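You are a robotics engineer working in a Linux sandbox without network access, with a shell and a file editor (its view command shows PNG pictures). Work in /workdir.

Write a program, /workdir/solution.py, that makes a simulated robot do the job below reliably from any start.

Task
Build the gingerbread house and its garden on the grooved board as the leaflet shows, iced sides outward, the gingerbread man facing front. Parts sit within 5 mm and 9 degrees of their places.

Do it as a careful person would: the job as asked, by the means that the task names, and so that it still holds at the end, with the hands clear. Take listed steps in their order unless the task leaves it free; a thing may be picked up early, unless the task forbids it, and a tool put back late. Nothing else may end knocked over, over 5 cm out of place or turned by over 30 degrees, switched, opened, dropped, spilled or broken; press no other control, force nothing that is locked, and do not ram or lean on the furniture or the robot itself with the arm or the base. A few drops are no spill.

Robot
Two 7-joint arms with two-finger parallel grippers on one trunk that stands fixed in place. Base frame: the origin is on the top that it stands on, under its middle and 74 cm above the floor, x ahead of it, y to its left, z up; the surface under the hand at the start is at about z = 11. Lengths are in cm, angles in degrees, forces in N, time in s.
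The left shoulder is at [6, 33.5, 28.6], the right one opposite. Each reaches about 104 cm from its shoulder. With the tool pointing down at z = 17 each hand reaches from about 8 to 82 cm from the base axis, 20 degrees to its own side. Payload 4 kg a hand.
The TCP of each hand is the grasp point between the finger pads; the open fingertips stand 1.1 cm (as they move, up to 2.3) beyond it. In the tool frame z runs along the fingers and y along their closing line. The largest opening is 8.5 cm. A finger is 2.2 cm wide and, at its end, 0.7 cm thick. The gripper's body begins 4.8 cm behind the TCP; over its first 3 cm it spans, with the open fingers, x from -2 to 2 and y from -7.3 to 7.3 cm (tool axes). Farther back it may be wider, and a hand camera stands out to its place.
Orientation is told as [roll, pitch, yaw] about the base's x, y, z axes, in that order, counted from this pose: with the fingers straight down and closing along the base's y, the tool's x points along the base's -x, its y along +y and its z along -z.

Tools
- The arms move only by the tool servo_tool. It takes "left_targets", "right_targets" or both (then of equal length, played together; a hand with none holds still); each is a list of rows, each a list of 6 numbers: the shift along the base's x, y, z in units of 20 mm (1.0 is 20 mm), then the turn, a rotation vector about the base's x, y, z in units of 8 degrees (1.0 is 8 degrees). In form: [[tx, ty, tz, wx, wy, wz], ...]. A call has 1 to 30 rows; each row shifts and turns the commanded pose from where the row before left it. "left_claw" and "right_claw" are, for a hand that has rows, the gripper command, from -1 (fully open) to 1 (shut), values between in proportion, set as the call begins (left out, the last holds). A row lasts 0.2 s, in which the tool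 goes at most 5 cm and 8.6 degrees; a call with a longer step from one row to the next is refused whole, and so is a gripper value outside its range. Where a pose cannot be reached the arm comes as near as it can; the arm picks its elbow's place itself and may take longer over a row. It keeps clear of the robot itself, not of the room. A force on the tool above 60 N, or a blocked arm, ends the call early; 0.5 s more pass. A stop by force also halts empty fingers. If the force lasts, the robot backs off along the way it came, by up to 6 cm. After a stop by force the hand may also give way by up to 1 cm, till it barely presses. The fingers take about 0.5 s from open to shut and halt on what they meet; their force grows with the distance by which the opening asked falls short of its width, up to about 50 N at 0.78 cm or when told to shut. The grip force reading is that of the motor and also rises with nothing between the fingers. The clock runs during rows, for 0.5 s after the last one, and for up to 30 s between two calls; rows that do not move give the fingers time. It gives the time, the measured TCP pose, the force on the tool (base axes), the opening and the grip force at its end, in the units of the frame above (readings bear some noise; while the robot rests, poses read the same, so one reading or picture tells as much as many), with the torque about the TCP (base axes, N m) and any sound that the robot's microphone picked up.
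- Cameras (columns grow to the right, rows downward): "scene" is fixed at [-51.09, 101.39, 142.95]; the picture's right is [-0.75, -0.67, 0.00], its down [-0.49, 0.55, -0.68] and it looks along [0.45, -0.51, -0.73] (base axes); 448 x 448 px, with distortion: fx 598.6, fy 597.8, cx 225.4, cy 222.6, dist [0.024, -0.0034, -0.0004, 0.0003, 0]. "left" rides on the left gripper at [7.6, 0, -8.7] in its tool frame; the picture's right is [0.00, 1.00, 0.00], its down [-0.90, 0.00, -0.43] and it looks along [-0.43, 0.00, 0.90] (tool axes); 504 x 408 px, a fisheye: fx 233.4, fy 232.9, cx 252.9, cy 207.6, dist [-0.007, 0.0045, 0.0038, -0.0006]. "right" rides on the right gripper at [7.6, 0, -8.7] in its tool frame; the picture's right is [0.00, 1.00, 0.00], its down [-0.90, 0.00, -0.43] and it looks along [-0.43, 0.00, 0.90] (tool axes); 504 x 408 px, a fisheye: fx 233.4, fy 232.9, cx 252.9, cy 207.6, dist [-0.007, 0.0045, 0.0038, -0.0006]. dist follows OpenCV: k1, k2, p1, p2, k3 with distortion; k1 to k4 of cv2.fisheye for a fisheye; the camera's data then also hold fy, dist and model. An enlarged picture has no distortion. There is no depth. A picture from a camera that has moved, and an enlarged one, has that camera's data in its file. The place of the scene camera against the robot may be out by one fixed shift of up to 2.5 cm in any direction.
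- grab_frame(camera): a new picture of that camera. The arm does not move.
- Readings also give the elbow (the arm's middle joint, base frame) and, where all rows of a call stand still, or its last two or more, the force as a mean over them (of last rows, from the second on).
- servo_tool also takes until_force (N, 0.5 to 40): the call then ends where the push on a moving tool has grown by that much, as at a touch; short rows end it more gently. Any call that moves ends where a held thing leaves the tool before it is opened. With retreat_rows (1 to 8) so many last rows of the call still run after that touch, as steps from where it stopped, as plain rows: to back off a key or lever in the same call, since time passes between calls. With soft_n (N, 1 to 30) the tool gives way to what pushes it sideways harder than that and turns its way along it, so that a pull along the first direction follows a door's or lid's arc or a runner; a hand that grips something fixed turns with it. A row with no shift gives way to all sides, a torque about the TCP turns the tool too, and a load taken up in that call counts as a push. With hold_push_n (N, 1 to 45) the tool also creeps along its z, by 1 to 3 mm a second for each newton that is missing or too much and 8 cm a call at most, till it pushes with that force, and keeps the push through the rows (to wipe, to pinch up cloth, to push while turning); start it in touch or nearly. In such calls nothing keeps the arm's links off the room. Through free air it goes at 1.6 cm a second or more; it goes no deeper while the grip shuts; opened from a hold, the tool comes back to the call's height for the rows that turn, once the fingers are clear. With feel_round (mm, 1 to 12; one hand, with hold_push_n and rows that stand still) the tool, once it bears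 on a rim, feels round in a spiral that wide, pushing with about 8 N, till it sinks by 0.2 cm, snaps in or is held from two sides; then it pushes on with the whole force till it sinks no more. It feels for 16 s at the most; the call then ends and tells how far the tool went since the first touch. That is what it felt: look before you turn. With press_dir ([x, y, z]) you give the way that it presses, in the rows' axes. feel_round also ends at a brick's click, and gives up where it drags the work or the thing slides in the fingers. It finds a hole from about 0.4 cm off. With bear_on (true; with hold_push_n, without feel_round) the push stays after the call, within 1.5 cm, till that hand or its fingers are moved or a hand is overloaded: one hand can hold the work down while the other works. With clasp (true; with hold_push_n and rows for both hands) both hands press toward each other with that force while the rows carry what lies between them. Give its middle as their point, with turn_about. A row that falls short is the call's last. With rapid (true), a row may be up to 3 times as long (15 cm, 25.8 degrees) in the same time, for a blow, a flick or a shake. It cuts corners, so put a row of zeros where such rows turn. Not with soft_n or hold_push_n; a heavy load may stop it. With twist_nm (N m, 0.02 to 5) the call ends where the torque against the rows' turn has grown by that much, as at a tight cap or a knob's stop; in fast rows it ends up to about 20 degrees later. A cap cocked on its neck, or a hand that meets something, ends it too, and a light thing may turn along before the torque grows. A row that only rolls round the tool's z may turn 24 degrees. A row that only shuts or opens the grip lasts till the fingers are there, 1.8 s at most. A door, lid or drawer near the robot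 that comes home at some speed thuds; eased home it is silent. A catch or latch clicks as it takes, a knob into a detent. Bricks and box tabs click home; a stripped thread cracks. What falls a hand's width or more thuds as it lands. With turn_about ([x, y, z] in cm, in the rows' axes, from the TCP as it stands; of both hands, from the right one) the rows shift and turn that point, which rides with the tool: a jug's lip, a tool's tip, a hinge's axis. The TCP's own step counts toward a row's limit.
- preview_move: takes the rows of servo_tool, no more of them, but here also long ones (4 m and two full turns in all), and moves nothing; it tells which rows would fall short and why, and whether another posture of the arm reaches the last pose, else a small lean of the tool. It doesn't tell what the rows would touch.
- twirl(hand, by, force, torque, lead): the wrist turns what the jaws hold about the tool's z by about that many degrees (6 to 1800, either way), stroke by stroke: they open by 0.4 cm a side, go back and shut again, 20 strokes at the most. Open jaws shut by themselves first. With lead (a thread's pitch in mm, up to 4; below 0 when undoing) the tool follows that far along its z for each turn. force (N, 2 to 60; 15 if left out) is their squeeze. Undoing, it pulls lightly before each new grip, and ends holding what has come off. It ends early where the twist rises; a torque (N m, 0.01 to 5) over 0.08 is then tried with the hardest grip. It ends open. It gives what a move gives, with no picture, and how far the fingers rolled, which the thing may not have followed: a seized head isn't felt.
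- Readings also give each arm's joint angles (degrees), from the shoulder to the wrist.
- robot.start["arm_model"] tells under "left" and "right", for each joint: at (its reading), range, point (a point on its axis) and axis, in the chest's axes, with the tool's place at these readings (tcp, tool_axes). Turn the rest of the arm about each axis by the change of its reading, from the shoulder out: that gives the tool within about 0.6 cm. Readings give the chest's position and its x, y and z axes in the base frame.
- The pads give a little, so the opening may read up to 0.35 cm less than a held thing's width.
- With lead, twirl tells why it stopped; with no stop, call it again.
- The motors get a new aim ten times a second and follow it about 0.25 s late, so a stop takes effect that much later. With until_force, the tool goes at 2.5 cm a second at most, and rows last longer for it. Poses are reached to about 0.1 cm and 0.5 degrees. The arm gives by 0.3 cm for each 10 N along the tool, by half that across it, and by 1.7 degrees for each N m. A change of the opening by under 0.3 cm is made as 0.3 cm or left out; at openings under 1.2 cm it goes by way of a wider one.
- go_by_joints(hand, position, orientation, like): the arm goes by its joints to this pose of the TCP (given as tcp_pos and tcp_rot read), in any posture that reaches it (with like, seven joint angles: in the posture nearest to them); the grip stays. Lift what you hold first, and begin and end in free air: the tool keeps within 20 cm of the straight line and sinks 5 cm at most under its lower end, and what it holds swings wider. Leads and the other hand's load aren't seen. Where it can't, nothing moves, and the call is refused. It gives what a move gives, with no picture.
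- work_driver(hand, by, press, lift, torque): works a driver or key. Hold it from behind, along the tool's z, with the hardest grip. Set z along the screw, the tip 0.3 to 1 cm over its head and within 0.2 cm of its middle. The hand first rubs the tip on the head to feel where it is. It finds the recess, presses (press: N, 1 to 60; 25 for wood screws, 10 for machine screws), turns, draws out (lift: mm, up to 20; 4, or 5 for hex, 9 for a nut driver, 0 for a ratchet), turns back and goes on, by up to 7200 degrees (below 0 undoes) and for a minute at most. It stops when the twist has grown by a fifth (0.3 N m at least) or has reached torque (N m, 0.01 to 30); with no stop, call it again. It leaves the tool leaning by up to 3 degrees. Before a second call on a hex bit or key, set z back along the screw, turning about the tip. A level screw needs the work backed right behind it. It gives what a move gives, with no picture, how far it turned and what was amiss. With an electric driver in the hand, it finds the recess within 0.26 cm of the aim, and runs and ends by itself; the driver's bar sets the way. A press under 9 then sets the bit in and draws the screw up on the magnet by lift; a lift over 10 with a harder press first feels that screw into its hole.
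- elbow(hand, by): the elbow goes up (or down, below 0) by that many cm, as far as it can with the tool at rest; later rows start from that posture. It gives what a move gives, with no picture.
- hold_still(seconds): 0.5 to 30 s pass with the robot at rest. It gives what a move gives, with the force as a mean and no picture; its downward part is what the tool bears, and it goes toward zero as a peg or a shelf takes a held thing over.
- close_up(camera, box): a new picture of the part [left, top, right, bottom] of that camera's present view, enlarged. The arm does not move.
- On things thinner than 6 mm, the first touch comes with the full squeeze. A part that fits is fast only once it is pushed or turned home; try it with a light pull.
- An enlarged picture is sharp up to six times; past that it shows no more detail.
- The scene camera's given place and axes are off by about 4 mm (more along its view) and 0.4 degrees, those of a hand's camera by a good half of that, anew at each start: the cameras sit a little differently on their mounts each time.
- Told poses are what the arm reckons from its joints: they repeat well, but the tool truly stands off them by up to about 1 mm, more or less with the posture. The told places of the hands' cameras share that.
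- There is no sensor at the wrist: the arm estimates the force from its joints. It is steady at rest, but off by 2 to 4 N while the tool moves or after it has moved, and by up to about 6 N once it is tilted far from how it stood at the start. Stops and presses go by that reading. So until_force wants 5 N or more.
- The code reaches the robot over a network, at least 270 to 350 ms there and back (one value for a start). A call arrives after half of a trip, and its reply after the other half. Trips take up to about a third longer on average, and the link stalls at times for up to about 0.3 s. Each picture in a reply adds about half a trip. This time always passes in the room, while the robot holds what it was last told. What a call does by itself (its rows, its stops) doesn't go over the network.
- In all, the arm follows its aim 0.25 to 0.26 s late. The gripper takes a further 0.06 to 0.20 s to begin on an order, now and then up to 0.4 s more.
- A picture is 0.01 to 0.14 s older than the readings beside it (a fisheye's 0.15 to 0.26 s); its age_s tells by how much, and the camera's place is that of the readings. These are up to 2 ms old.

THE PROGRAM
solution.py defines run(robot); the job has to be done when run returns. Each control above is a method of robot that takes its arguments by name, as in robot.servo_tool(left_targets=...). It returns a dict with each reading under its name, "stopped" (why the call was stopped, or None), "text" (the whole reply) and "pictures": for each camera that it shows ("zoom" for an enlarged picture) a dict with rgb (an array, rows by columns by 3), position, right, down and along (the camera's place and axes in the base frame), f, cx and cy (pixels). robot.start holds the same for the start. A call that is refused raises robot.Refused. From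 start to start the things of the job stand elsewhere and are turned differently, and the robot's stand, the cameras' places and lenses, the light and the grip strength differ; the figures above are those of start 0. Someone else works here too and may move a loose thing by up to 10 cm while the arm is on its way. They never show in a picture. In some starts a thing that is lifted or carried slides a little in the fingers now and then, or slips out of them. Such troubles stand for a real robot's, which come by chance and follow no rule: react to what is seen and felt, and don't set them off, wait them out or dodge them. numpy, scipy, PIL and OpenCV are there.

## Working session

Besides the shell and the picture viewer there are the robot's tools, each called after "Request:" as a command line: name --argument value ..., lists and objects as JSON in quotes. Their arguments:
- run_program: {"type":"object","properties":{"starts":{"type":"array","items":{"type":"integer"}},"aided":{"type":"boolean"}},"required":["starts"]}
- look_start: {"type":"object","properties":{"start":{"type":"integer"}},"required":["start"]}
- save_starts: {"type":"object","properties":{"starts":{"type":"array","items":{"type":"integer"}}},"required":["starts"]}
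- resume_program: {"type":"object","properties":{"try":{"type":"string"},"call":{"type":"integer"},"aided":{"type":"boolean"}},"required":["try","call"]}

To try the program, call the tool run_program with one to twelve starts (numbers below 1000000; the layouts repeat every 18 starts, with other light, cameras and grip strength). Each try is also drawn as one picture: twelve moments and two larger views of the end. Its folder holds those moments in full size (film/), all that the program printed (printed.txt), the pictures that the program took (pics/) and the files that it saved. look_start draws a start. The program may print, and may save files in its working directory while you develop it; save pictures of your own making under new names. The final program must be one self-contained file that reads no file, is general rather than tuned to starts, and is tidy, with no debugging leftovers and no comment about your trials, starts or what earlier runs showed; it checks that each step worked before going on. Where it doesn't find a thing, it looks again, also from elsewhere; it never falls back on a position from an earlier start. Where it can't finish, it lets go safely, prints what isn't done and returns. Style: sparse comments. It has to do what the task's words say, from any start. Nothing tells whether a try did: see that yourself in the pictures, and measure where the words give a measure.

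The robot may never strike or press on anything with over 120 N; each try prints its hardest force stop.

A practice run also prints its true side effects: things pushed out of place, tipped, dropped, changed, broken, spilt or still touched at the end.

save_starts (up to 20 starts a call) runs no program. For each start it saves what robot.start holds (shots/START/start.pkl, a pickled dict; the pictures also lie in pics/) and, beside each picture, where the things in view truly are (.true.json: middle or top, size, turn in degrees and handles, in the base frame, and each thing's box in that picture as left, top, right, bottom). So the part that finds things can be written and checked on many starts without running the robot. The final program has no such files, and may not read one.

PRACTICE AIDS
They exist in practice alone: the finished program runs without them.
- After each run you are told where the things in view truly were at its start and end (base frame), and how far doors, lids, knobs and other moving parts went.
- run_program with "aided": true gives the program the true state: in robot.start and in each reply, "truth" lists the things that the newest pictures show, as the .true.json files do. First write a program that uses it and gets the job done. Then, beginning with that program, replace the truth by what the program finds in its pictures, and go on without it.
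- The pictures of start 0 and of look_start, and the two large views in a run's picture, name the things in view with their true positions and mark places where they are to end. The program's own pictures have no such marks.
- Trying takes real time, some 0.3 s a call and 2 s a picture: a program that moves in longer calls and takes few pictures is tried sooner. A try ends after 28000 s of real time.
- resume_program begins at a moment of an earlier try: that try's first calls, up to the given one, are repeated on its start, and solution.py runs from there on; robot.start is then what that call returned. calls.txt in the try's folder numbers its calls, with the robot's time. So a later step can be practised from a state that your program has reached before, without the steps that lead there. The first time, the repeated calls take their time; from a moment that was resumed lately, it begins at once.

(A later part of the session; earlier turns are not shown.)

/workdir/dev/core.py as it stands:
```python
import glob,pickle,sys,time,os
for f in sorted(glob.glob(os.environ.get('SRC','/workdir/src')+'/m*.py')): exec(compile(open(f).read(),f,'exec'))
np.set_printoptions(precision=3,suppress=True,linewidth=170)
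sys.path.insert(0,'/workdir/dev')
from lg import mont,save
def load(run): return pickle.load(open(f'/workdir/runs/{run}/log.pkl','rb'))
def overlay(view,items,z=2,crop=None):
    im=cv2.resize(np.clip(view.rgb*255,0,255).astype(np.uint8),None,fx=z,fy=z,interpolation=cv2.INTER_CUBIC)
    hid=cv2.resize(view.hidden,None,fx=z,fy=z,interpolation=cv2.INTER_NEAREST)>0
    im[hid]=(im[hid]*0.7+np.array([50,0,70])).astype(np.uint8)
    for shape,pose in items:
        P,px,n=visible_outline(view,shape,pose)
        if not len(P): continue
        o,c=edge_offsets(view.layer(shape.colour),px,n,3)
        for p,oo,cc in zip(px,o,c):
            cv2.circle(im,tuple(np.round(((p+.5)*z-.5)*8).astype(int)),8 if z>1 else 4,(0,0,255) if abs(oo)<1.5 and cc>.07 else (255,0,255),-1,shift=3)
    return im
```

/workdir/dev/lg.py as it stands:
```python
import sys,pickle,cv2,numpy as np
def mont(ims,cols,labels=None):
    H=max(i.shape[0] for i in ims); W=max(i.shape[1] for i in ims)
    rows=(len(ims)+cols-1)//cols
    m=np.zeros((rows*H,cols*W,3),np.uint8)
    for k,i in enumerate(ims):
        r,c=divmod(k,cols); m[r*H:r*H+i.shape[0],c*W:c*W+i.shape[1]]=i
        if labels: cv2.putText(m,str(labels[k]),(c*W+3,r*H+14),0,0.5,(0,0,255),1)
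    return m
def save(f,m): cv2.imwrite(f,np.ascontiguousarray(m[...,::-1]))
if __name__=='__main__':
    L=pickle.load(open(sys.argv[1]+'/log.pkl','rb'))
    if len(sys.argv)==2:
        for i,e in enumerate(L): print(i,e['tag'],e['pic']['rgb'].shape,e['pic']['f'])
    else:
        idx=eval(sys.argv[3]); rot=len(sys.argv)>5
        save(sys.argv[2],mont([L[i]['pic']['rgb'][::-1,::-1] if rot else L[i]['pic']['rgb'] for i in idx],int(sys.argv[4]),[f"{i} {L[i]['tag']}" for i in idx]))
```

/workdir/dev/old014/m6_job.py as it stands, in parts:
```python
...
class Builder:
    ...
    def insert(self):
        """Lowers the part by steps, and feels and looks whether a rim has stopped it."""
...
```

```bash
cd /workdir; cat src/m6_job.py
```

```text
# ---------------------------------------------------------------- the job

RESTS_ON = {"roof": ("plain gable", "doorway gable", "wall"), "chimney": ("roof",), "upper tree": ("lower tree",)}


def report(*words):
    pass


class Builder:
    """plan is that of the part in the fingers, if there is one, and held is that part's pose in the tool frame."""

    def __init__(self, robot):
        self.rig = Rig(robot)
        self.scene = Scene(self.rig.arms)
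        self.planner = Planner(self.rig.arms, self.scene)
        self.errors = {}
        self.plan = self.held = self.origin = self.tries = None

    # ---- moving

    def move(self, hand, keys, pace, opening=None, rest=0):
        rig = self.rig
        rig.move({hand: paced([rig.aims[hand], *keys], pace)}, {} if opening is None else {hand: opening}, rest)
        self.check(hand, keys[-1])

    def check(self, hand, goal):
        if self.rig.stopped or not self.rig.at(hand, goal):
            raise Trouble(self.rig.stopped or "the hand fell short")

    def travel(self, trip, openings=None):
        if not trip:
            raise Trouble("there is no clear way")
        for move in trip:
            paths = {hand: route.poses for hand, route in move.items() if route.poses}
            if paths:
                self.rig.move(paths, {hand: gap for hand, gap in (openings or {}).items() if hand in paths}, rest=1)
            for hand, path in paths.items():
                self.check(hand, path[-1])

    def go(self, hand, goal):
        """Takes a hand to the goal, with the part that it holds or else open."""
        planner, plan = self.planner, self.plan
        bodies = hand_with(plan.grasp.width, plan.part, self.held) if plan else hand_with(WIDEST)
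        self.travel(planner.warily(planner.going, hand, self.rig.joints, goal, bodies, plan and plan.part),
                    {each: WIDEST for each in HANDS if not (plan and each == hand)})

    def swing_in(self, hand):
        """Poses that lift an arm that points outward and swing it ahead about its shoulder, away from the room."""
        arm, joints, keys = self.rig.arms[hand], self.rig.joints[hand].copy(), [self.rig.tools[hand]]
        x, y, _ = arm.forward(joints)[1][5] - arm.shoulder
        outward = SIDE[hand] * np.degrees(np.arctan2(y, x))
        if outward > 25.0:
            for index, by in [(1, -np.clip(joints[1], -10.0, 10.0))] * 4 + [(0, (outward - 15.0) / 3)] * 12:
                joints[index] += by / 4
                keys.append(arm.forward(joints)[0])
        return paced(keys + [lifted(keys[-1], 38.0)], 0.6)

    def inmost_first(self, hands):
        return sorted(hands, key=lambda hand: SIDE[hand] * self.rig.tools[hand][1, 3])

    def get_ready(self):
        """Brings both hands in over the table, from wherever they start, and shuts them."""
        self.rig.move({hand: self.swing_in(hand) for hand in HANDS})
        for hand in self.inmost_first(HANDS):
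            self.rig.jump(hand, ready(hand))
        self.rig.move({}, dict.fromkeys(HANDS, 0.0), rest=1)

    def regroup(self, hands):
        """Raises empty hands and unwinds their arms."""
        rig = self.rig
        for hand in self.inmost_first(hands):
            bodies = hand_with(round(float(rig.opening[hand]), 1))
            ends = self.planner.escapes(hand, rig.tools[hand], bodies, self.scene.solids(), 30.0)
            if ends and not rig.at(hand, ends[0]):
                rig.move({hand: paced([rig.aims[hand], ends[0]], 0.6)})
            if not ends or rig.tools[hand][2, 3] < 25.0:
                raise Trouble("a hand is hemmed in")
            rig.move({hand: self.swing_in(hand)})
            rig.jump(hand, ready(hand))

    # ---- looking

    def survey(self):
        rig, scene = self.rig, self.scene
        views = {hand: [rig.look(hand)] for hand in HANDS}
        if not scene.find_fixtures([views[hand][0] for hand in HANDS]):
            rig.move({hand: paced([rig.aims[hand], shift(-4.0, 0.0, 8.0) @ rig.aims[hand]]) for hand in HANDS}, rest=1)
            views = {hand: [*views[hand], rig.look(hand)] for hand in HANDS}
            if not scene.find_fixtures(views["left"] + views["right"]):
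                raise Trouble("the board and the racks are not in view")
        for index in range(2):
            rig.move({hand: paced([rig.aims[hand], *arm.sweep(rig.joints[hand], self.planner.lookouts(hand)[index])])
                      for hand, arm in rig.arms.items()}, rest=1)
            for hand in HANDS:
                views[hand].append(rig.look(hand))
        seams = [seam(rig.look(hand, carry(rig.tools[hand], [(1.1, 0.0, 0.0)]))) for hand in HANDS]
        report("seams", [round(carry(MOUNT, s)[1], 3) for s in seams], [[round(carry(MOUNT, seam(v))[1], 3) for v in views[h]] for h in HANDS])
        rig.mounts, scene.board = calibrate(views, seams, scene.board)
        for hand in HANDS:
            for view in views[hand]:
                view.pose = view.tool @ rig.mounts[hand]
        views = views["left"] + views["right"]
        scene.measure_fixtures(views)
        for kind, count in LOOSE.items():
            scene.find_loose(kind, views, scene.table() + [1, -1, 1, -1], count)
        for kind in LOOSE:
            self.look_for(kind)

    def look_for(self, kind, fallen=False):
        """Searches the table from one lookout after another for the missing parts of that kind."""
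        scene, views, table = self.scene, [], self.scene.table() + [1, -1, 1, -1]
        lookouts = zip(*([(hand, tool) for tool in self.planner.lookouts(hand)] for hand in HANDS))
        for hand, tool in itertools.chain(*lookouts):
            if scene.missing(kind) <= 0:
                return
            with suppress(Trouble):
                self.go(hand, tool)
            views += [self.rig.look(each) for each in HANDS]
            if not fallen:
                scene.find_loose(kind, views, table, scene.missing(kind))
            elif len(views) > 2:
                scene.find_fallen(kind, views, table)
            report("look_for", kind, scene.missing(kind))

    def seek(self):
        """Looks for the part that has left the fingers. If it is seen nowhere else, it has stayed where it was."""
        (hand, part, grasp), self.plan = self.plan[:3], None
        self.withdraw(hand, grasp.wide)
        self.scene.parts.remove(part)
        self.look_for(part.kind, fallen=True)
        if self.scene.missing(part.kind) > 0:
            part.pose = self.origin
            self.scene.parts.append(part)

    def register(self, hand, view):
        """Measures the error of the hand's told pose against the board."""
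        view.hide(self.scene.robot + self.scene.part_solids())
        seen = fit(BOARD, self.scene.board, [view], [0.15, 0.15, 0.15, 0.25, 0.25, 0.25], [0.5, 0.3, 0.15])
        error = self.scene.board @ inverse(seen.pose) if seen.found > 25 and seen.share > 0.5 else np.eye(4)
        self.errors[hand] = (view.tool, error)
        report("register", hand, view, seen)

    def watch(self, hand, part):
        """Both cameras' views of a part by a hand, and that hand's true pose."""
        rig, scene, other = self.rig, self.scene, OTHER[hand]
        own = rig.look(hand)
        if self.plan:
            part.pose = own.tool @ self.held
        self.register(hand, own)
        if other not in self.errors or not rig.at(other, self.errors[other][0]):
            self.register(other, rig.look(other, carry(scene.board, BOARD.corners)))
        side = rig.look(other, part.surround(1.2))
        for each, view in ((hand, own), (other, side)):
            view.pose = self.errors[each][1] @ view.pose
            view.hide(scene.part_solids(part), part=part)
        return [own, side], self.errors[hand][1] @ own.tool

    def overlook(self, hand, behind):
        """Both cameras' views of all that is on the board, with this hand above it."""
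        for way in (behind, 0.0):
            with suppress(Trouble):
                self.go(hand, self.planner.overhead(way))
                break
        points = carry(self.scene.board, [*BOARD.corners, (0.0, 7.5, 18.0)])
        views = [self.rig.look(each, points) for each in HANDS]
        for each, view in zip(HANDS, views):
            self.register(each, view)
            view.pose = self.errors[each][1] @ view.pose
        return views

    # ---- picking

    def choose(self, kind):
        """A plan for a part of that kind: to build it in, or else to set it where it is easier to take."""
        planner = self.planner
        if not self.scene.waiting(kind) and kind in LOOSE:
            self.look_for(kind)
        if not self.scene.waiting(kind):
            self.look_for(kind, fallen=True)
        if not self.scene.waiting(kind):
            raise Impasse("it is nowhere to be seen")
        chosen = planner.plan(kind, self.rig.joints, planner.destinations)
        if not chosen:
            self.regroup(HANDS)
            chosen = next(filter(None, (planner.plan(kind, self.rig.joints, ends, spare) for spare in (1.0, 0.0)
                                        for ends in (planner.destinations, planner.asides))), None)
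        if not chosen:
            raise Impasse("there is no way to reach it")
        return chosen

    def fetch(self, plan, trip):
        rig, scene = self.rig, self.scene
        hand, part, grasp = plan[:3]
        planned = part.pose
        report("plan", plan)
        self.travel(trip, {hand: 0.0, OTHER[hand]: WIDEST})
        if rig.opening[hand] > 0.3:
            rig.move({}, {hand: 0.0}, rest=1)
        scene.find_again(part, rig.look(hand), near=False)
        report("again", part, planned)
        if part.shape.miss(part.pose, planned) > 1.0:
            raise Trouble("it has been moved")
        self.move(hand, [backed(part.pose @ grasp.pose)], 0.8, grasp.wide, rest=1)
        before = part.pose
        if not scene.find_again(part, rig.look(hand, None if part.home == "table" else part.surround()), near=True):
            scene.parts.remove(part)
            raise Trouble("it is gone")
        report("near", part, before)
        if part.shape.miss(part.pose, planned) > 1.2:
            raise Trouble("it has been moved")
        tool = part.pose @ grasp.pose
        try:
            if not self.grip(hand, grasp, tool):
                scene.parts.remove(part)
                raise Trouble("it is not whole between the fingers")
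        except Trouble:
            self.withdraw(hand, grasp.wide)
            raise
        if plan.place is IN_RACK:
            plan = plan._replace(target=plan.target @ inverse(planned) @ part.pose)
        self.plan, self.held, self.origin, self.tries = plan, inverse(grasp.pose), part.pose, itertools.count()
        self.move(hand, [raised(tool)], 0.25)

    def grip(self, hand, grasp, tool):
        """Closes the fingers just enough to hold a biscuit without crushing it; tells whether they hold it.

        They keep to the opening asked only if they were shut empty before.
        """
        rig = self.rig
        for less in (0.0, 0.03, 0.06, 0.09):
            if less:
                self.withdraw(hand, grasp.wide)
                for opening in (0.0, grasp.wide):
                    rig.move({}, {hand: opening}, rest=1)
            self.move(hand, [backed(tool), tool], 0.3)
            report("down", hand, grasp)
            rig.move({}, {hand: grasp.ask - less}, rest=2)
            report("grip", hand, grasp)
            if rig.stopped or rig.opening[hand] > grasp.width + 0.15:
                rig.move({hand: []}, rest=3)
                report("grip", hand, grasp)
            if rig.squeeze[hand] > 1.5:
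                break
        return 1.5 < rig.squeeze[hand] < 25.0

    def withdraw(self, hand, opening):
        rig = self.rig
        rig.move({}, {hand: opening}, rest=2)
        rig.move({hand: paced([rig.aims[hand], backed(rig.aims[hand])], 0.3)})

    def show(self):
        """Brings the part before the other hand's camera and measures how it lies in the fingers."""
        hand, part, grasp = self.plan[:3]
        self.go(hand, self.planner.shown(part, self.held))
        views, tool = self.watch(hand, part)
        prior, fits = tool @ inverse(grasp.pose), []
        swung = [(tool @ turn("y", swing) @ self.held, 0) for swing in (0, -12, 12, -25, 25)]
        for start, first in [(prior, 3), (tool @ self.held, 3), *swung]:
            fits.append(fit(part.shape, start, views, grasp.play * [1, 1, 1, 1, 3, 1],
                            [0.9, 0.6, 0.35, 0.25, 0.17, 0.12][first:], grasp.pose, prior))
            seen = max(fits, key=merit)
            if not first and seen.share > 0.7:
                break
        report("inspect", self.plan, views, seen, prior)
        if seen.share < 0.35:
            raise Trouble("it is not seen in the fingers")
        self.held = inverse(tool) @ seen.pose

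    # ---- placing

    def steer(self, offsets, pace, aside=(0.0, 0.0)):
        """Takes the part through offsets from its place, as far as the fingers have room. Gives the upward force."""
        hand, part, grasp, place, target = self.plan
        plan, keys = self.plan._replace(target=target @ shift(*aside)), []
        error = self.errors[hand][1] if place.poses else np.eye(4)
        bodies, solids = hand_with(let_go(grasp)), self.scene.solids(part)
        for offset in offsets:
            tools = [shift(z=short) @ self.planner.hover(plan, offset, self.held) for short in np.arange(0.0, 0.9, 0.1)]
            keys.append(inverse(error) @ next((tool for tool in tools if room([tool], bodies, solids) > 0.1), tools[0]))
        self.rig.move({hand: paced([self.rig.aims[hand], *keys], pace)})
        report("steer", self.plan, keys[-1], self.held)
        self.check(hand, keys[-1])
        return self.rig.force[hand][2]

    def as_held(self, views, pose, floor=-1.0):
        """The part's fit near a pose, free to have shifted in the fingers."""
        _, part, grasp = self.plan[:3]
        return fit(part.shape, pose, views, grasp.play, [0.6, 0.35, 0.2, 0.12], grasp.pose, floor=floor)

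    def take_aim(self):
        """Measures the hovering part against the board."""
        hand, part, grasp = self.plan[:3]
        views, tool = self.watch(hand, part)
        seen = fit(part.shape, tool @ self.held, views, np.minimum(grasp.play, [0.12, 0.08, 0.12, 0.5, 0.5, 0.5]),
                   [0.4, 0.25, 0.15, 0.1], frame(grasp.pose[:3, :3], part.shape.middle))
        loose = self.as_held(views, tool @ self.held)
        report("hover", self.plan, views, seen, tool @ self.held, loose)
        better = 1.3 * seen.found + 8
        if 0.3 * seen.expected > better or (loose.found > better and part.shape.miss(loose.pose, seen.pose) > 0.45):
            raise Trouble("it has shifted in the fingers")
        self.held = inverse(tool) @ seen.pose

    def feel_in(self):
        """Lowers the part by steps; where a rim stops it, tries again a little aside. Gives the aside that worked."""
        place = self.plan.place
        for misses, aside in enumerate(place.asides[next(self.tries) % len(place.asides)]):
            limit = self.steer([place.hovers[-1], place.probes[0]], 0.15, aside) + place.limit
            if all(self.steer([offset], 0.06, aside) < limit for offset in place.probes[1:]):
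                slide = self.slide() if place.poses else 0.0
                if slide < 0.25 or (misses and self.make_up(slide, aside, limit)):
                    return aside
                break
            report("miss", aside)
            self.steer(place.hovers[-1:], 0.15, aside)
        raise Trouble("it does not go in")

    def slide(self):
        """Looks how far a rim has pushed the part up in the fingers."""
        hand, part = self.plan[:2]
        views, tool = self.watch(hand, part)
        plain, risen = (self.as_held(views, shift(z=z) @ tool @ self.held, 1.0) for z in (0.0, 0.6))
        seen = risen if merit(risen) > merit(plain) + 0.1 * plain.expected + 2 else plain
        slide = (carry(seen.pose, part.shape.middle) - carry(tool @ self.held, part.shape.middle))[2]
        report("probe", self.plan, views, seen, tool @ self.held, slide, 0.0)
        return slide

    def make_up(self, slide, aside, limit):
        """Lowers the part by as much as it has slid up in the fingers; tells whether it went down freely."""
        tool = self.rig.tools[self.plan.hand]
        self.held = inverse(tool) @ shift(z=min(slide, 0.9) - 0.1) @ tool @ self.held
        return self.steer(self.plan.place.probes[-1:], 0.06, aside) < limit and self.slide() < 0.35

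    def lower(self):
        place = self.plan.place
        for index, offset in enumerate(place.hovers * bool(place.poses)):
            if index:
                self.steer([offset], 0.1)
            self.take_aim()
        self.steer(place.lowering, 0.08, self.feel_in() if place.probes else (0.0, 0.0))

    def put(self):
        """Takes the held part to where its plan ends, and lets go."""
        rig, planner, plan = self.rig, self.planner, self.plan
        hand, part, grasp, place, target = plan
        if place.poses or lies(self.origin):
            self.show()
        self.travel(planner.warily(planner.bringing, plan, rig.joints, self.held)
                    or planner.warily(planner.bringing, plan, rig.joints, inverse(grasp.pose)))
        try:
            self.lower()
        except Trouble:
            top = planner.way_down(plan, self.held)[0][2, 3]
            rig.move({hand: paced([rig.aims[hand], lifted(rig.aims[hand], top)], 0.2)})
            raise
        self.plan, part.pose = None, target
        self.withdraw(hand, let_go(grasp))
        if place.poses:
            part.home, part.place = "board", place
            if part.kind in CAUGHT or not self.sits(part, self.watch(hand, part)[0]):
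                self.review([part], hand, 16.0 * ("gable" in part.kind))
        elif place is ON_TABLE:
            part.home = "table"

    def put_back(self):
        """Lets go of the held part where it came from, or else where it can stand."""
        plan, part = self.plan, self.plan.part
        ends = [(0.0, IN_RACK if part.home in HANDS else ON_TABLE, self.origin)] * (part.home != "board")
        for _, place, target in ends + self.planner.asides(plan.hand, part)[:8]:
            self.plan = plan._replace(place=place, target=target)
            with suppress(Trouble):
                return self.put()
            if self.plan is None:
                return None
        self.plan = plan
        raise Trouble("a part can't be put back")

    def set_down(self):
        """The last resort for a held part: stands it on an open spot of the table."""
        rig, planner = self.rig, self.planner
        hand, part, grasp = self.plan[:3]
        tools = [shift(z=0.1) @ pose @ inverse(self.held) for _, _, pose in planner.open_spots(hand, part)]
        for tool in sorted(tools, key=lambda tool: planner.strain(hand, tool)):
            keys = [lifted(tool, 35.0), tool]
            if self.plan and room(keys, hand_with(let_go(grasp)), self.scene.solids(part)) > 0.1:
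                with suppress(Trouble):
                    rig.move({hand: paced([rig.aims[hand], lifted(rig.aims[hand], 35.0)], 0.4)})
                    rig.jump(hand, keys[0])
                    self.move(hand, keys, 0.3)
                    self.plan, part.pose = None, tool @ self.held
                    self.withdraw(hand, let_go(grasp))

    # ---- checking

    def sits(self, part, views):
        """Whether a part that was built in is still at its place, as far as the views can tell."""
        part.seen = self.scene.find_on_board(part, views)
        middle = shift(*part.shape.middle)
        report("released", part, views, part.seen, part.pose)
        return part.seen.expected < 20 or (
            part.seen.share > 0.3 and part.shape.miss(part.seen.pose, part.pose) < 0.9
            and close(part.pose @ middle, part.seen.pose @ middle, 0.5, 8.0))

    def review(self, parts, hand, behind=0.0):
        """Looks at the parts from above. One that is off its place waits there to be taken again."""
        views = self.overlook(hand, behind)
        for part in [part for part in parts if not self.sits(part, views)]:
            report("off", part.kind)
            if any(each.place and part.kind in RESTS_ON.get(each.kind, ()) for each in self.scene.parts):
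                print(f"The {part.kind} may be off its place.")
            elif part.seen.share > 0.3:
                part.pose, part.place = part.seen.pose, None
            else:
                self.scene.parts.remove(part)

    # ---- the whole

    def step(self, kind, setbacks):
        """Builds one part in, or sets it aside. One that keeps failing is put back, to be taken in another way."""
        if self.plan is None:
            plan, trip = self.choose(kind)
            self.planner.failures[plan.hand, id(plan.part), id(plan.grasp)] += setbacks > 1
            self.fetch(plan, trip)
        elif setbacks % 5 == 0:
            self.put_back()
            return
        else:
            self.rig.call("elbow", hand=self.plan.hand, by=30.0)
            if self.planner.stuck(OTHER[self.plan.hand], self.rig.joints):
                self.regroup([OTHER[self.plan.hand]])
        self.put()

    def complete(self, kind):
        setbacks = 0
        for _ in range(15):
            if not self.planner.vacancies(kind):
                return
            try:
                self.step(kind, setbacks)
            except Impasse as impasse:
                print(f"The {kind} has to wait: {impasse}.")
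                break
            except Trouble as trouble:
                report("trouble", trouble)
                setbacks += 1
                if self.plan and self.rig.squeeze[self.plan.hand] < 0.7:
                    self.seek()
        if self.plan:
            self.put_back()

    def build(self):
        """Goes through the leaflet's steps, and once more for what the review finds amiss."""
        for _ in range(2):
            for kind in PLACES:
                if not any(map(self.planner.vacancies, RESTS_ON.get(kind, ()))):
                    self.complete(kind)
            hand = min(HANDS, key=lambda each: np.linalg.norm(self.rig.tools[each] - self.planner.overhead()))
            self.review([part for part in self.scene.parts if part.place], hand)
            if not any(map(self.planner.vacancies, PLACES)):
                break


def run(robot):
    builder = Builder(robot)
    try:
        builder.get_ready()
        builder.survey()
        builder.build()
    except Trouble as trouble:
        print("Stopped:", trouble)
    if builder.plan:
        builder.set_down()
    if builder.scene.parts and not builder.plan:
        with suppress(Trouble):
            builder.regroup(HANDS)
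    undone = [kind for kind in PLACES for _ in builder.planner.vacancies(kind)]
    print("Not in place: " + ", ".join(undone) if undone else "The house and its garden are built.")
```

```bash
cd /workdir; cat src/m5_plan.py
```

```text
# ---------------------------------------------------------------- planning

Grasp = namedtuple("Grasp", "pose width ask wide play cost")
Place = namedtuple("Place", "poses hovers probes lowering asides limit", defaults=[(), 2.3])
Route = namedtuple("Route", "poses over trail")
Plan = namedtuple("Plan", "hand part grasp place target")

FACE_GRIPS = {
    "wall": [(0.0, 6.4, 0.0), (0.0, 7.0, 0.4), (1.0, 7.0, 1.0), (1.8, 7.0, 1.8), (3.0, 6.4, 4.0)],
    "plain gable": [(0.0, 10.7, 0.0)],
    "doorway gable": [(0.0, 10.7, 0.0)],
    "door": [(0.0, 4.0, 0.0), (0.0, 4.5, 0.3), (0.4, 4.6, 0.8)],
    "lower tree": [(0.0, 6.6, 0.0), (0.0, 7.1, 0.3)],
    "upper tree": [(0.0, 8.15, 0.0)],
    "fence": [(0.0, 3.1, 0.0), (0.0, 3.5, 0.3), (1.44, 3.4, 1.0), (2.6, 3.4, 2.0)],
}
PINCHES = {
    "door": (3.7, 0.22, 2.8, 2.72),
    "lower tree": (5.9, 0.22, 3.8, 3.67),
    "upper tree": (4.6, 0.22, 3.8, 3.67),
    "man": (6.1, 0.22, 2.0, 1.93),
    "fence": (2.6, 0.22, 7.2, 7.125),
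    "post": (5.1, 0.6, 1.68, 1.525),
    "chimney": (3.0, 1.1, 3.8, 3.72),
}
ROUGH = 20.0
RIM = TOP - SEAT
ASIDES = [[(0.0, 0.0), (0.0, 0.0), (0.0, 0.16), (0.0, -0.16)],
          [(0.0, 0.0), (0.18, 0.0), (-0.18, 0.0), (0.0, 0.3), (0.0, -0.3)],
          [(0.18, 0.16), (-0.18, -0.16), (0.18, -0.16), (-0.18, 0.16)]]


@cache
def grasps(kind):
    """Ways to hold a part: the tool's pose in the part's frame, the openings, and how the part can shift.

    The openings asked for squeeze with about 4 N. A ROUGH grasp only serves to set a part aside.
    """
    found = []

    def add(x, z, beyond, yaws, leans, width, ask, tilts, cost=0.0):
        play = np.array([0.4, 0.08, 0.4, tilts[0], 4.0, tilts[1]])
        for yaw, lean in itertools.product(yaws, sorted({sign * lean for lean in leans for sign in (-1, 1)})):
            pose = hand_at((x, 0.0, z), yaw, lean) @ shift(z=beyond + drawn_back(width) - TIP)
            found.append(Grasp(pose, width, ask, min(width + 1.3, WIDEST), play, cost + (lean / 22) ** 2))

    for offset, z, cost in FACE_GRIPS.get(kind, []):
        for x in sorted({-offset, offset}):
            add(x, z, 1.35, (0, 180), (0, 8, 15, 22, 30, 37, 45), THICK, 0.66, (0.15, 0.15), cost)
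    if kind == "fence":
        add(0.0, 2.9, 0.7, (90, 270), (0, 15, 30, 37, 45), 7.2, 7.125, (0.5, 1.0), ROUGH)
    elif kind == "man":
        add(0.0, 6.1, 0.6, (90, 270), (0, 15, 30), 2.0, 1.93, (1.5, 0.5))
    elif kind == "post":
        add(0.0, 5.1, 0.85, range(0, 360, 30), (0, 15, 30, 40), 1.68, 1.525, (3.0, 3.0))
    elif kind == "chimney":
        add(0.0, 3.9, 1.1, (0, 180), (0, 15, 30, 45), 2.8, 2.72, (1.5, 0.5))
        add(0.0, 3.9, 1.1, (90, 270), (0, 15, 30, 45), 4.0, 3.94, (1.5, 0.5), 0.5)
        add(0.0, 3.6, 0.3, (0, 180), (34, 38, 45, 55), 2.8, 2.72, (1.5, 0.5), ROUGH)
        add(0.0, 3.6, 0.3, (90, 270), (34, 38, 45, 55), 4.0, 3.94, (1.5, 0.5), ROUGH)
    elif kind == "roof":
        for lean, beyond in ((0, 0.58), (12, 0.45), (20, 0.33), (27, 0.24)):
            for yaw in range(0, 360, 15):
                add(0.0, 1.55, beyond, [yaw], [lean], 2.12, 2.02, (1.0, 1.5), abs(np.cos(np.radians(yaw))))
    return found


@cache
def pinches(kind):
    """Ways to take a lying part by its edges and stand it up. The fingers' corners reach a depth past its middle."""
    found = []
    for yaw, lean, side in itertools.product((90, 270), (45, 55, 65, 75, 90), (-1, 1)) if kind in PINCHES else ():
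        z, depth, width, ask = PINCHES[kind]
        pose = hand_at((0.0, 0.0, z + 0.2), yaw, side * lean)
        down = np.sign(pose[1, 2])
        pose = shift(y=down * depth) @ pose @ shift(-1.1 * down * np.sign(pose[1, 0]), 0.0, drawn_back(width) - TIP)
        found.append(Grasp(pose, width, ask, min(width + 1.3, WIDEST), np.array([0.2, 0.08, 0.2, 2.0, 0.4, 2.0]),
                           ROUGH + abs(lean - 55) / 20))
    return found


def groove(u, v, yaws):
    """A place that a part is lowered into from a hover. Offsets from it are poses in the board's axes.

    The first probe ends in free air and the others past a rim, which would raise the force by more than the limit.
    The asides are tried in groups; between two groups the part is measured anew.
    """
    hover, *probes, seated = (shift(z=RIM + z) for z in (0.65, 0.25, -0.35, -0.6, -0.85, -1.1))
    return Place([shift(u, v, SEAT) @ turn("z", yaw) for yaw in yaws], [hover], probes, [seated], ASIDES)


def from_ahead(place):
    """The part comes down ahead of those behind it, so that it does not land on them, and then moves up to them."""
    return place._replace(hovers=[shift(y=-0.35) @ place.hovers[0], *place.hovers])


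def against_back(place):
    """Once it is deep in its groove, the part is slid back as far as it goes, which leaves room in front."""
    return place._replace(lowering=[shift(y=0.13) @ offset for offset in (place.probes[-1], *place.lowering)])


def corner_first(place, side, tilt, slide, past):
    """A long foot tips over a rim unfelt, so one corner goes in first and is kept against the groove's end.

    A rim turns such a part in the fingers, so it is measured anew after each miss.
    """
    steps = [(0.35, 0.55, tilt), (0.35, -0.12, tilt), (-slide, -0.12, tilt), (-2 * slide, -0.5, -past),
             (-2 * slide, -0.85, -past), (0.0, -1.05, 0.0)]
    return place._replace(probes=[shift(side * u, 0.0, RIM + z) @ turn("y", -side * angle) for u, z, angle in steps],
                          asides=[[(0.0, y)] for y in (0.0, 0.0, 0.13, -0.13)], limit=3.5)


def crossing(side):
    poses = [shift(side * 10.6, -4.8, SEAT + 1.3) @ turn("z", yaw) for yaw in (-90, 90)]
    return Place(poses, [shift(z=7.0)], [shift(z=z) for z in (3.9, 3.15, 2.6, 2.2)], [shift(z=0.15)], ASIDES)


def slope(side):
    pose = shift(side * 3.49, 4.5, SEAT + 9.62) @ turn("y", side * 39.85)
    up, out = -side * pose[:3, 0], pose[:3, 2]
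    return Place([pose, pose @ turn("z", 180)], [shift(*0.5 * up + 1.2 * out)], [],
                 [shift(*0.45 * up + 0.05 * out), shift(*0.05 * up)])


PLACES = {
    "plain gable": [corner_first(groove(0.0, 10.14, [180]), 1, 3.3, 0.25, 2.6)],
    "wall": [against_back(from_ahead(groove(side * 5.15, 4.5, [side * 90]))) for side in (-1, 1)],
    "doorway gable": [corner_first(from_ahead(groove(0.0, -1.14, [0])), 1, 3.3, 0.25, 2.6)],
    "door": [groove(-2.2, -3.39, [-90, 90])],
    "roof": [slope(-1), slope(1)],
    "chimney": [Place([shift(0.0, 7.5, SEAT + 12.0) @ turn("z", yaw) for yaw in (0, 180)],
                      [shift(z=1.05)], [], [shift(z=0.1)])],
    "lower tree": [groove(side * 10.6, -4.8, [0, 180]) for side in (-1, 1)],
    "upper tree": [crossing(-1), crossing(1)],
    "man": [groove(4.2, -6.0, [0])],
    "fence": [corner_first(groove(side * 8.5, -10.8, [0, 180]), side, 5.0, 0.15, 4.5) for side in (-1, 1)],
    "post": [groove(side * 2.7, -10.8, range(0, 360, 30)) for side in (-1, 1)],
}
IN_RACK = groove(0.0, 0.0, [])
ON_TABLE = Place([], [shift(z=1.0)], [], [shift(z=0.05)])
ELBOW_ROOM = Shape([rod(10.0, 0.0, 5.0)])


def ready(hand):
    return hand_at((42.0, SIDE[hand] * 19.0, 38.0), 180)


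def backed(tool):
    return tool @ shift(z=-4.5)


def raised(tool):
    return shift(z=2.5) @ tool


def let_go(grasp):
    return round(min(grasp.width + 0.9, WIDEST), 1)


def hand_with(opening, part=None, held=None):
    """The solids of a hand and of the part that it holds, in the tool frame."""
    return [(gripper(opening), np.eye(4))] + ([(part.shape, held)] if part else [])


def room(keys, bodies, solids, enough=0.1):
    """The least clearance of the bodies on their way through the keys; less than enough ends the check."""
    least = 2.0
    for tool, (shape, pose) in itertools.product(keys[:1] + (paced(keys, 0.3) if keys[1:] else []), bodies):
        least = min(least, carry(tool @ pose, shape.corners)[:, 2].min(), clearance(shape, tool @ pose, solids))
        if least < enough:
            break
    return least


def after(joints, trip):
    return joints | {hand: route.trail[-1] for move in trip for hand, route in move.items()}


class Planner:
    """Chooses hand, grasp and place for a part, and finds clear routes for the hands.

    spare widens all margins while a plan is chosen, so that it still holds when things turn out a little otherwise.
    """

    def __init__(self, arms, scene):
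        self.arms, self.scene = arms, scene
        self.failures, self.spare = Counter(), 0.0

    # ---- poses

    def station(self):
        """Where a held part is shown to the other hand's camera."""
        return carry(self.scene.board, (0.0, -6.5, 22.5))

    def shown(self, part, held):
        tool = hand_at((0.0, 0.0, 0.0), 180)
        return shift(*(self.station() - carry(tool @ held, part.shape.middle))) @ tool

    def overhead(self, behind=0.0):
        return hand_at(carry(self.scene.board, (0.0, behind - 3.0, 25.0)), 180)

    def lookouts(self, hand):
        """Poses from which the hand's camera overlooks its side of the table."""
        side, rack = SIDE[hand], self.scene.racks[hand][:3, 3]
        return [hand_at(rack + [-7.0, side * 2.0, 32.0], side * 90), hand_at(rack + [-7.0, 0.0, 30.0], side * 270, 12),
                ready(hand), hand_at((40.0, side * 40.0, 32.0), 180 + side * 30, 15),
                hand_at((28.0, side * 12.0, 32.0), side * 40, 15)]

    def rests(self, hand):
        """Where the free hand can watch from, best first, and then where it only keeps out of the way."""
        station, side, poses = self.station(), SIDE[hand], []
        best = np.degrees(np.arccos(np.clip((28.0 - station[0]) / 29.0, 0.0, 0.5)))
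        for bearing, distance, height in ((best, 29, 13.5), (best, 38, 18), (40, 34, 24), (best + 20, 36, 20)):
            tool = hand_at((0.0, 0.0, 0.0), side * bearing + 180, 35 - (height - 13.5))
            eye = station + carry(turn("z", side * bearing), (distance, 0.0, height))
            poses.append(shift(*(eye - (tool @ MOUNT)[:3, 3])) @ tool)
        for bearing, distance in ((15, 36), (45, 28), (75, 26), (110, 26)):
            place = carry(shift(*self.arms[hand].shoulder) @ turn("z", side * bearing), (distance, 0.0, 14.0))
            poses.append(hand_at(place, side * bearing + 180))
        return [tool for tool in poses
                if self.strain(hand, tool) < np.inf and room([tool], hand_with(WIDEST), self.scene.solids()) > 1.5]

    def hover(self, plan, offset, held):
        """The tool's pose that holds the part at an offset from its place."""
        anchor = frame(self.scene.board[:3, :3], plan.target[:3, 3])
        return anchor @ offset @ inverse(anchor) @ plan.target @ inverse(held)

    def way_down(self, plan, held):
        place = plan.place
        keys = [self.hover(plan, offset, held) for offset in place.hovers + place.probes[:-1] + place.lowering]
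        return [raised(keys[0]), *keys]

    # ---- routes

    def apart(self, trails):
        """Whether the arms keep clear of each other as they run through their postures together."""
        for step in range(max(map(len, trails.values()))):
            left, right = (self.arms[hand].balls(trails[hand][:step + 1][-1]) for hand in HANDS)
            gaps = np.linalg.norm(left[:, None] - right, axis=2) - BALL_RADII - BALL_RADII[:, None]
            if gaps.min() < 0.5 + self.spare:
                return False
        return True

    def links_clear(self, hand, trail):
        """Whether the arm stays over the table, and off it, the mast and the leaflet."""
        y0, y1 = self.scene.table()[2:]
        balls = np.concatenate([self.arms[hand].balls(joints)[4:] for joints in [*trail[::2], trail[-1]]])
        x, y, z = balls.T
        return min(y.min() - y0 - 3.0, y1 + 11.0 - y.max(), z.min() - 9.0, np.hypot(x, y).min() - 8.0,
                   LEAFLET.gap(carry(inverse(self.scene.leaflet), balls), 10.0) - 7.5) > self.spare

    def follow(self, hand, joints, poses):
        return self.arms[hand].follow(joints, poses, 1.0 + 2.5 * self.spare)

    def strain(self, hand, tool):
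        """A cost for the posture that reaches a pose; infinite if none does."""
        arm = self.arms[hand]
        joints = arm.posture(tool)
        slack = arm.slack(joints)
        if slack < 1.0 + 2.0 * self.spare or abs(joints[0]) > 135.0:
            return np.inf
        return max(0.0, 15.0 - slack) / 8 + max(0.0, 60.0 - joints[3]) / 15 + (abs(joints[6]) + abs(joints[4])) / 200

    def escapes(self, hand, tool, bodies, solids, ceiling):
        """Poses above the ceiling that lie in a clear straight line from the tool's."""
        rise = ceiling - min(carry(tool @ pose, shape.corners)[:, 2].min() for shape, pose in bodies)
        if rise <= 0.0:
            return [tool]
        margin = min(0.5 + 0.3 * self.spare, room([tool], bodies, solids, -np.inf) - 0.2 + 0.1 * self.spare)
        ways = [(0.0, 0.0), *[tool[:2, 2] / tool[2, 2]] * int(-0.99 < tool[2, 2] < -0.4),
                *circle(0.6, corners=8), *circle(1.3, corners=8)]
        ends = (shift(x * rise, y * rise, rise) @ tool for x, y in ways)
        return list(itertools.islice((end for end in ends if self.strain(hand, end) < np.inf
                                      and room([tool, end], bodies, solids, margin) >= margin), 4))

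    def route(self, hand, joints, lead, goals, bodies, without=None):
        """A way through the lead poses, over the top of things and down through the goals, or None.

        Route.over counts the poses before the way down. The part given as without isn't in the way.
        """
        arm, solids = self.arms[hand], self.scene.solids(without)
        lead = [arm.forward(joints)[0], *lead]
        if len(lead + goals) == 2 and close(lead[0], goals[0], 1.0):
            return Route([], 0, [joints])
        opening, closing = (paced(keys, 0.35) if keys[1:] else [] for keys in (lead, goals))
        tops = [carry(part.pose, part.shape.corners)[:, 2].max() for part in self.scene.parts if part.place]
        for ceiling in (max([13.0, *tops]) + 2.0, 22.0, 29.0):
            firsts, lasts = (self.escapes(hand, tool, bodies, solids, ceiling) for tool in (lead[-1], goals[0]))
            for first in firsts * bool(lasts):
                rise = self.follow(hand, joints, opening + paced([lead[-1], first]))
                for last in lasts * bool(rise):
                    sweep = arm.sweep(rise[-1], last)
                    poses = opening + paced([lead[-1], first, *sweep])
                    descent = paced([last, goals[0]], 0.8) * (last is not goals[0]) + closing
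                    trail = self.follow(hand, joints, poses + descent)
                    if trail and self.links_clear(hand, trail) and all(
                            room([tool], bodies, solids) > 0.45 + 0.25 * self.spare for tool in paced([first, *sweep])):
                        return Route(poses + descent, len(poses), trail)
        return None

    def trip(self, joints, hand, route, onward=()):
        """Moves that take a hand along its route, and the other one clear of the postures that follow; or None.

        A move holds the routes that the hands run together.
        """
        other, ahead = OTHER[hand], [route.trail[-1], *onward]
        for rest in self.rests(other):
            way = self.apart({hand: ahead, other: [self.arms[other].posture(rest)]}) and self.route(
                other, joints[other], [], [rest], hand_with(WIDEST))
            if way and self.apart({hand: ahead, other: way.trail[-1:]}):
                own, others = {hand: route}, {other: way}
                for trip in ([own | others], [others, own], [own, others]):
                    if all(self.apart({each: move[each].trail if each in move else [after(joints, trip[:index])[each]]
                                       for each in HANDS}) for index, move in enumerate(trip)):
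                        return trip
        return None

    def stuck(self, hand, joints):
        return not any(self.route(hand, joints[hand], [], [rest], hand_with(WIDEST)) for rest in self.rests(hand)[::-1])

    def going(self, hand, joints, goal, bodies, without):
        route = self.route(hand, joints[hand], [], [goal], bodies, without)
        return route and self.trip(joints, hand, route)

    def fetching(self, plan, joints):
        """The trip to above the part, and the postures at the station with it (or just above its home); or None."""
        hand, part, grasp = plan[:3]
        tool, held = part.pose @ grasp.pose, inverse(grasp.pose)
        there = self.route(hand, joints[hand], [], [backed(tool), tool], hand_with(grasp.wide), part)
        goal = self.shown(part, held) if plan.place.poses else raised(tool)
        back = there and self.route(hand, there.trail[-1], [raised(tool)][:len(plan.place.poses)], [goal],
                                    hand_with(grasp.width, part, held), part)
        above = back and Route(there.poses[:there.over], there.over, there.trail[:there.over + 1])
        trip = above and self.trip(joints, hand, above, there.trail[there.over:] + back.trail)
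        return trip and (trip, after(joints, trip) | {hand: back.trail[-1]})

    def bringing(self, plan, joints, held):
        """The trip that brings the held part to the first hover over its place, or None."""
        hand, part, grasp = plan[:3]
        keys = self.way_down(plan, held)
        route = self.route(hand, joints[hand], [], keys[:2], hand_with(grasp.width, part, held), part)
        onward = route and self.follow(hand, route.trail[-1], paced([*keys[1:], backed(keys[-1])]))
        return onward and self.trip(joints, hand, route, onward)

    # ---- choosing

    def vacancies(self, kind):
        return [place for place in PLACES[kind] if all(part.place is not place for part in self.scene.parts)]

    def destinations(self, hand, part):
        """The part's free places on the board, as (cost, place, pose)."""
        return [((part.kind != "post") * 0.3 * rank, place, self.scene.board @ pose)
                for place in self.vacancies(part.kind) for rank, pose in enumerate(place.poses)]

    def asides(self, hand, part):
        """Places from which the part would be easier to take: its rack's far groove, or open spots on the table."""
        if part.home in HANDS:
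            target = self.scene.racks[part.home] @ shift(z=0.4)
            free = clearance(part.shape, target, self.scene.part_solids()) > 1.0
            return [(0.0, IN_RACK, target)] * int(free)
        spots = self.open_spots(hand, part)
        sides = [laid(part.kind, 0.0)[1] @ turn("z", yaw) for yaw in (0, 180) if lies(part.pose)]
        return spots + [(cost + 15.0, place, pose @ side) for cost, place, pose in spots for side in sides]

    def open_spots(self, hand, part):
        solids = self.scene.solids(part)
        x0, x1, y0, y1 = self.scene.table() + [8, -8, 8, -8]
        spots = sorted((abs(np.hypot(*(self.arms[hand].shoulder[:2] - (x, y))) - 42.0) / 5, x, y)
                       for x in np.arange(max(x0, 10.0), x1, 4.0) for y in np.arange(y0, y1, 4.0))
        spots = itertools.islice((spot for spot in spots if clearance(ELBOW_ROOM, shift(*spot[1:]), solids) > 0), 4)
        return [(cost, ON_TABLE, shift(x, y) @ turn("z", heading(part.pose) + yaw))
                for cost, x, y in spots for yaw in range(0, 360, 45)]

    def options(self, kind, destinations):
        """Plans for a part of that kind that the arms reach, with their costs."""
        for hand, part in itertools.product(HANDS, self.scene.waiting(kind)):
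            def cost(pose, grasp):
                across = SIDE[hand] * carry(inverse(self.scene.board), pose[:3, 3])[0]
                return np.clip(across / 5, 0.0, 3.0) + self.strain(hand, pose @ grasp.pose)

            ends = destinations(hand, part)
            for grasp in pinches(kind) if lies(part.pose) else grasps(kind):
                first = grasp.cost + cost(part.pose, grasp) + 3.0 * self.failures[hand, id(part), id(grasp)]
                for extra, place, target in ends * int(first < np.inf):
                    total = first + extra + cost(target, grasp)
                    if total < np.inf and not (place.poses and grasp.cost >= ROUGH):
                        yield total, Plan(hand, part, grasp, place, target)

    def pick_room(self, plan):
        tool, solids = plan.part.pose @ plan.grasp.pose, self.scene.solids(plan.part)
        return min(room([tool, backed(tool)], hand_with(plan.grasp.wide), solids),
                   room([tool, raised(tool)], hand_with(plan.grasp.width), solids))

    def put_room(self, plan):
        keys, solids = self.way_down(plan, inverse(plan.grasp.pose)), self.scene.solids(plan.part)
        return min(room([keys[-1], backed(keys[-1])], hand_with(let_go(plan.grasp)), solids),
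                   room(keys[::-1], hand_with(plan.grasp.width), solids))

    def in_sight(self, plan):
        """Whether the hand's camera has a free view of the part at its place."""
        eye = (plan.target @ plan.grasp.pose @ MOUNT)[:3, 3]
        ray = np.linspace(eye, carry(plan.target, plan.part.shape.middle), 50)[:-8]
        return all(shape.gap(carry(inverse(pose), ray)) > 0.0 for shape, pose in self.scene.part_solids(plan.part))

    def choose(self, options, joints):
        """The easiest plan with room to spare, else with less, and its first trip; None if there is none."""
        options, known = sorted(options, key=lambda option: option[0]), {}

        def once(key, work, *arguments):
            if (work, key) not in known:
                known[work, key] = work(*arguments)
            return known[work, key]

        for margin, surcharge in ((0.5, 2.5), (0.3, 5.0), (0.12, 9.0), (0.12, np.inf)):
            for cost, plan in options:
                pick = plan.hand, id(plan.part), id(plan.grasp)
                put = *pick, id(plan.target)
                if cost > options[0][0] + surcharge:
                    break
                if surcharge < np.inf and not once(put, self.in_sight, plan):
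                    continue
                if once(pick, self.pick_room, plan) >= margin and once(put, self.put_room, plan) >= margin:
                    fetch = once(pick, self.fetching, plan, joints)
                    if fetch and once(put, self.bringing, plan, fetch[1], inverse(plan.grasp.pose)):
                        return plan, fetch[0]
        return None

    def plan(self, kind, joints, destinations, spare=1.0):
        self.spare = spare
        chosen = not any(self.stuck(hand, joints) for hand in HANDS) and self.choose(
            self.options(kind, destinations), joints)
        self.spare = 0.0
        return chosen

    def warily(self, work, *arguments):
        """The work's result with wide margins, or else with narrow ones."""
        self.spare = 1.0
        result = work(*arguments)
        self.spare = 0.0
        return result or work(*arguments)
```

```bash
cd /workdir; ls runs/034_start1; sed -n '470,495p' runs/034_start1/calls.txt | cut -c1-220; cat runs/034_start1/printed.txt | tail; python3 - <<'E'
import pickle,numpy as np
import sys; sys.path.insert(0,'dev')
from core import *
d=pickle.load(open('runs/034_start1/log.pkl','rb'))
for i in range(478,490):
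    n,k,r=d['log'][i]
    print(i+1,n,{a:(len(b) if hasattr(b,'__len__') and not isinstance(b,str) else b) for a,b in k.items()})
    if 'right_joint angles' in r: print('   R',r['right_joint angles'],r['right_elbow'],r['right_tcp_pos'],'\n   L',r['left_joint angles'],r['left_elbow'],r['left_tcp_pos'],r.get('stopped'))
print(d['log'][484][2]['text'])
E
```

```text
calls.txt
film
film.png
log.pkl
notes.txt
pics
printed.txt
solution.py
470 827.2 s grab_frame
471 827.7 s grab_frame
472 830.1 s grab_frame
473 830.6 s grab_frame
474 836.9 s servo_tool
475 840.9 s servo_tool
476 841.2 s grab_frame
477 841.7 s grab_frame
478 847.9 s servo_tool
479 848.2 s grab_frame
480 850.2 s servo_tool
481 850.5 s grab_frame
482 852.5 s servo_tool
483 854.0 s servo_tool
484 855.6 s servo_tool
485 862.9 s servo_tool
486 869.1 s servo_tool
487 871.1 s servo_tool
488 872.6 s servo_tool
489 874.4 s servo_tool
490 880.4 s servo_tool
491 880.8 s grab_frame
492 881.3 s grab_frame
493 887.4 s servo_tool
494 887.7 s grab_frame
495 888.2 s grab_frame
The fence has to wait: it is nowhere to be seen.
The post has to wait: there is no way to reach it.
The fence has to wait: it is nowhere to be seen.
The post has to wait: there is no way to reach it.
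Not in place: fence, post
placed 15
479 grab_frame {'camera': 'right'}
480 servo_tool {'right_targets': 5, 'right_claw': 0.2988235294117647}
   R [38.3, 44.5, 14.6, 78.3, -11.9, 58.6, 68.3] [29.59, -15.09, 58.51] [54.25, -4.64, 11.08] 
   L [-30.9, 5.4, 19.1, 107.2, -22.3, 96.5, -34.2] [9.3, 35.6, 70.5] [27.59, 39.99, 33.21] None
481 grab_frame {'camera': 'right'}
482 servo_tool {'right_targets': 5}
   R [37.6, 48.1, 13.4, 80.4, -12.4, 52.9, 68.8] [31.19, -14.31, 56.58] [54.37, -4.71, 6.54] 
   L [-30.9, 5.4, 19.1, 107.2, -22.3, 96.5, -34.2] [9.3, 35.6, 70.5] [27.59, 39.99, 33.21] None
483 servo_tool {'right_targets': 2, 'right_claw': 0.6411764705882352}
   R [37.6, 48.1, 13.4, 80.4, -12.4, 52.9, 68.9] [31.19, -14.31, 56.58] [54.37, -4.7, 6.58] 
   L [-30.9, 5.4, 19.1, 107.2, -22.3, 96.5, -34.2] [9.3, 35.6, 70.5] [27.59, 39.99, 33.21] None
484 servo_tool {'right_targets': 4}
   R [37.7, 46.0, 13.5, 79.3, -11.7, 55.9, 68.3] [30.39, -14.91, 57.7] [54.39, -4.71, 9.09] 
   L [-30.9, 5.4, 19.1, 107.2, -22.3, 96.5, -34.2] [9.3, 35.6, 70.5] [27.59, 39.99, 33.21] None
485 servo_tool {'right_targets': 16}
   R [-0.6, 28.7, -0.5, 88.5, -26.5, 67.3, 109.1] [26.21, -33.71, 65.48] [53.16, -20.23, 23.03] 
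   L [-30.9, 5.4, 19.1, 107.2, -22.3, 96.5, -34.3] [9.3, 35.6, 70.5] [27.59, 39.99, 33.2] stopped in row 12 (right hand): the arm was blocked (upper arm on something outside); the commanded pose is now the measured one
486 servo_tool {'right_targets': 26}
   R [11.7, 25.2, 7.1, 138.6, -25.6, 40.8, -10.1] [23.7, -29.91, 66.61] [21.11, -23.76, 8.42] 
   L [-30.9, 5.4, 19.1, 107.2, -22.3, 96.5, -34.3] [9.3, 35.6, 70.5] [27.59, 39.99, 33.21] None
487 servo_tool {'right_targets': 4, 'right_claw': -0.054117647058823604}
   R [11.7, 25.1, 7.1, 138.7, -25.6, 40.7, -10.1] [23.7, -29.91, 66.61] [21.11, -23.76, 8.43] 
   L [-30.9, 5.4, 19.1, 107.2, -22.3, 96.5, -34.3] [9.3, 35.6, 70.5] [27.59, 39.99, 33.2] None
488 servo_tool {'right_targets': 2, 'right_claw': 0.2988235294117647}
   R [11.7, 25.2, 7.1, 138.7, -25.6, 40.7, -10.1] [23.7, -29.91, 66.61] [21.11, -23.76, 8.43] 
   L [-30.9, 5.4, 19.1, 107.2, -22.3, 96.5, -34.3] [9.3, 35.6, 70.5] [27.59, 39.99, 33.21] None
489 servo_tool {'right_targets': 5}
   R [11.8, 18.8, 9.8, 133.4, -19.9, 51.7, -14.7] [19.49, -30.71, 68.4] [22.86, -24.66, 12.55] 
   L [-30.9, 5.4, 19.1, 107.2, -22.3, 96.5, -34.3] [9.3, 35.6, 70.5] [27.6, 39.99, 33.2] None
490 servo_tool {'right_targets': 25, 'left_targets': 25, 'left_claw': -1.0, 'right_claw': -1.0}
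   R [36.5, 0.7, -4.4, 112.2, -36.3, 49.3, -109.2] [6.71, -33.09, 70.69] [27.54, 4.21, 33.19] 
   L [-27.6, 6.0, 2.2, 97.7, -0.1, 76.3, 119.9] [9.71, 35.5, 70.42] [36.48, 50.21, 32.02] None
time_s: 862.9
left_tcp_pos: [27.59, 39.99, 33.2]
left_tcp_rot: [0.0, -35.0, -92.2]
left_wrist_force: [-2.3, -0.1, 1.4]
left_moment: [0.09, -0.29, 0.06]
left_opening: 8.51
left_gripper_force: 0.1
left_joint angles: [-30.9, 5.4, 19.1, 107.2, -22.3, 96.5, -34.3]
left_elbow: [9.3, 35.6, 70.5]
right_tcp_pos: [53.16, -20.23, 23.03]
right_tcp_rot: [1.4, 24.6, -82.1]
right_wrist_force: [0.7, -3.8, 0.4]
right_moment: [0.59, 0.13, -0.03]
right_opening: 1.63
right_gripper_force: 4.5
right_joint angles: [-0.6, 28.7, -0.5, 88.5, -26.5, 67.3, 109.1]
right_elbow: [26.21, -33.71, 65.48]
right joints allow a turn about the tool's z of: [310.0, -140.0]
the right upper arm leant on something, up to 64 N
chest position: [-0.01, 0.01, 28.57]
chest axes: [[1.0, 0.0, 0.0], [0.0, 1.0, 0.0], [0.0, 0.0, 1.0]]
hardest press of base, trunk or arm so far: 62 N
stops so far: 1
stopped in row 12 (right hand): the arm was blocked (upper arm on something outside); the commanded pose is now the measured one
```

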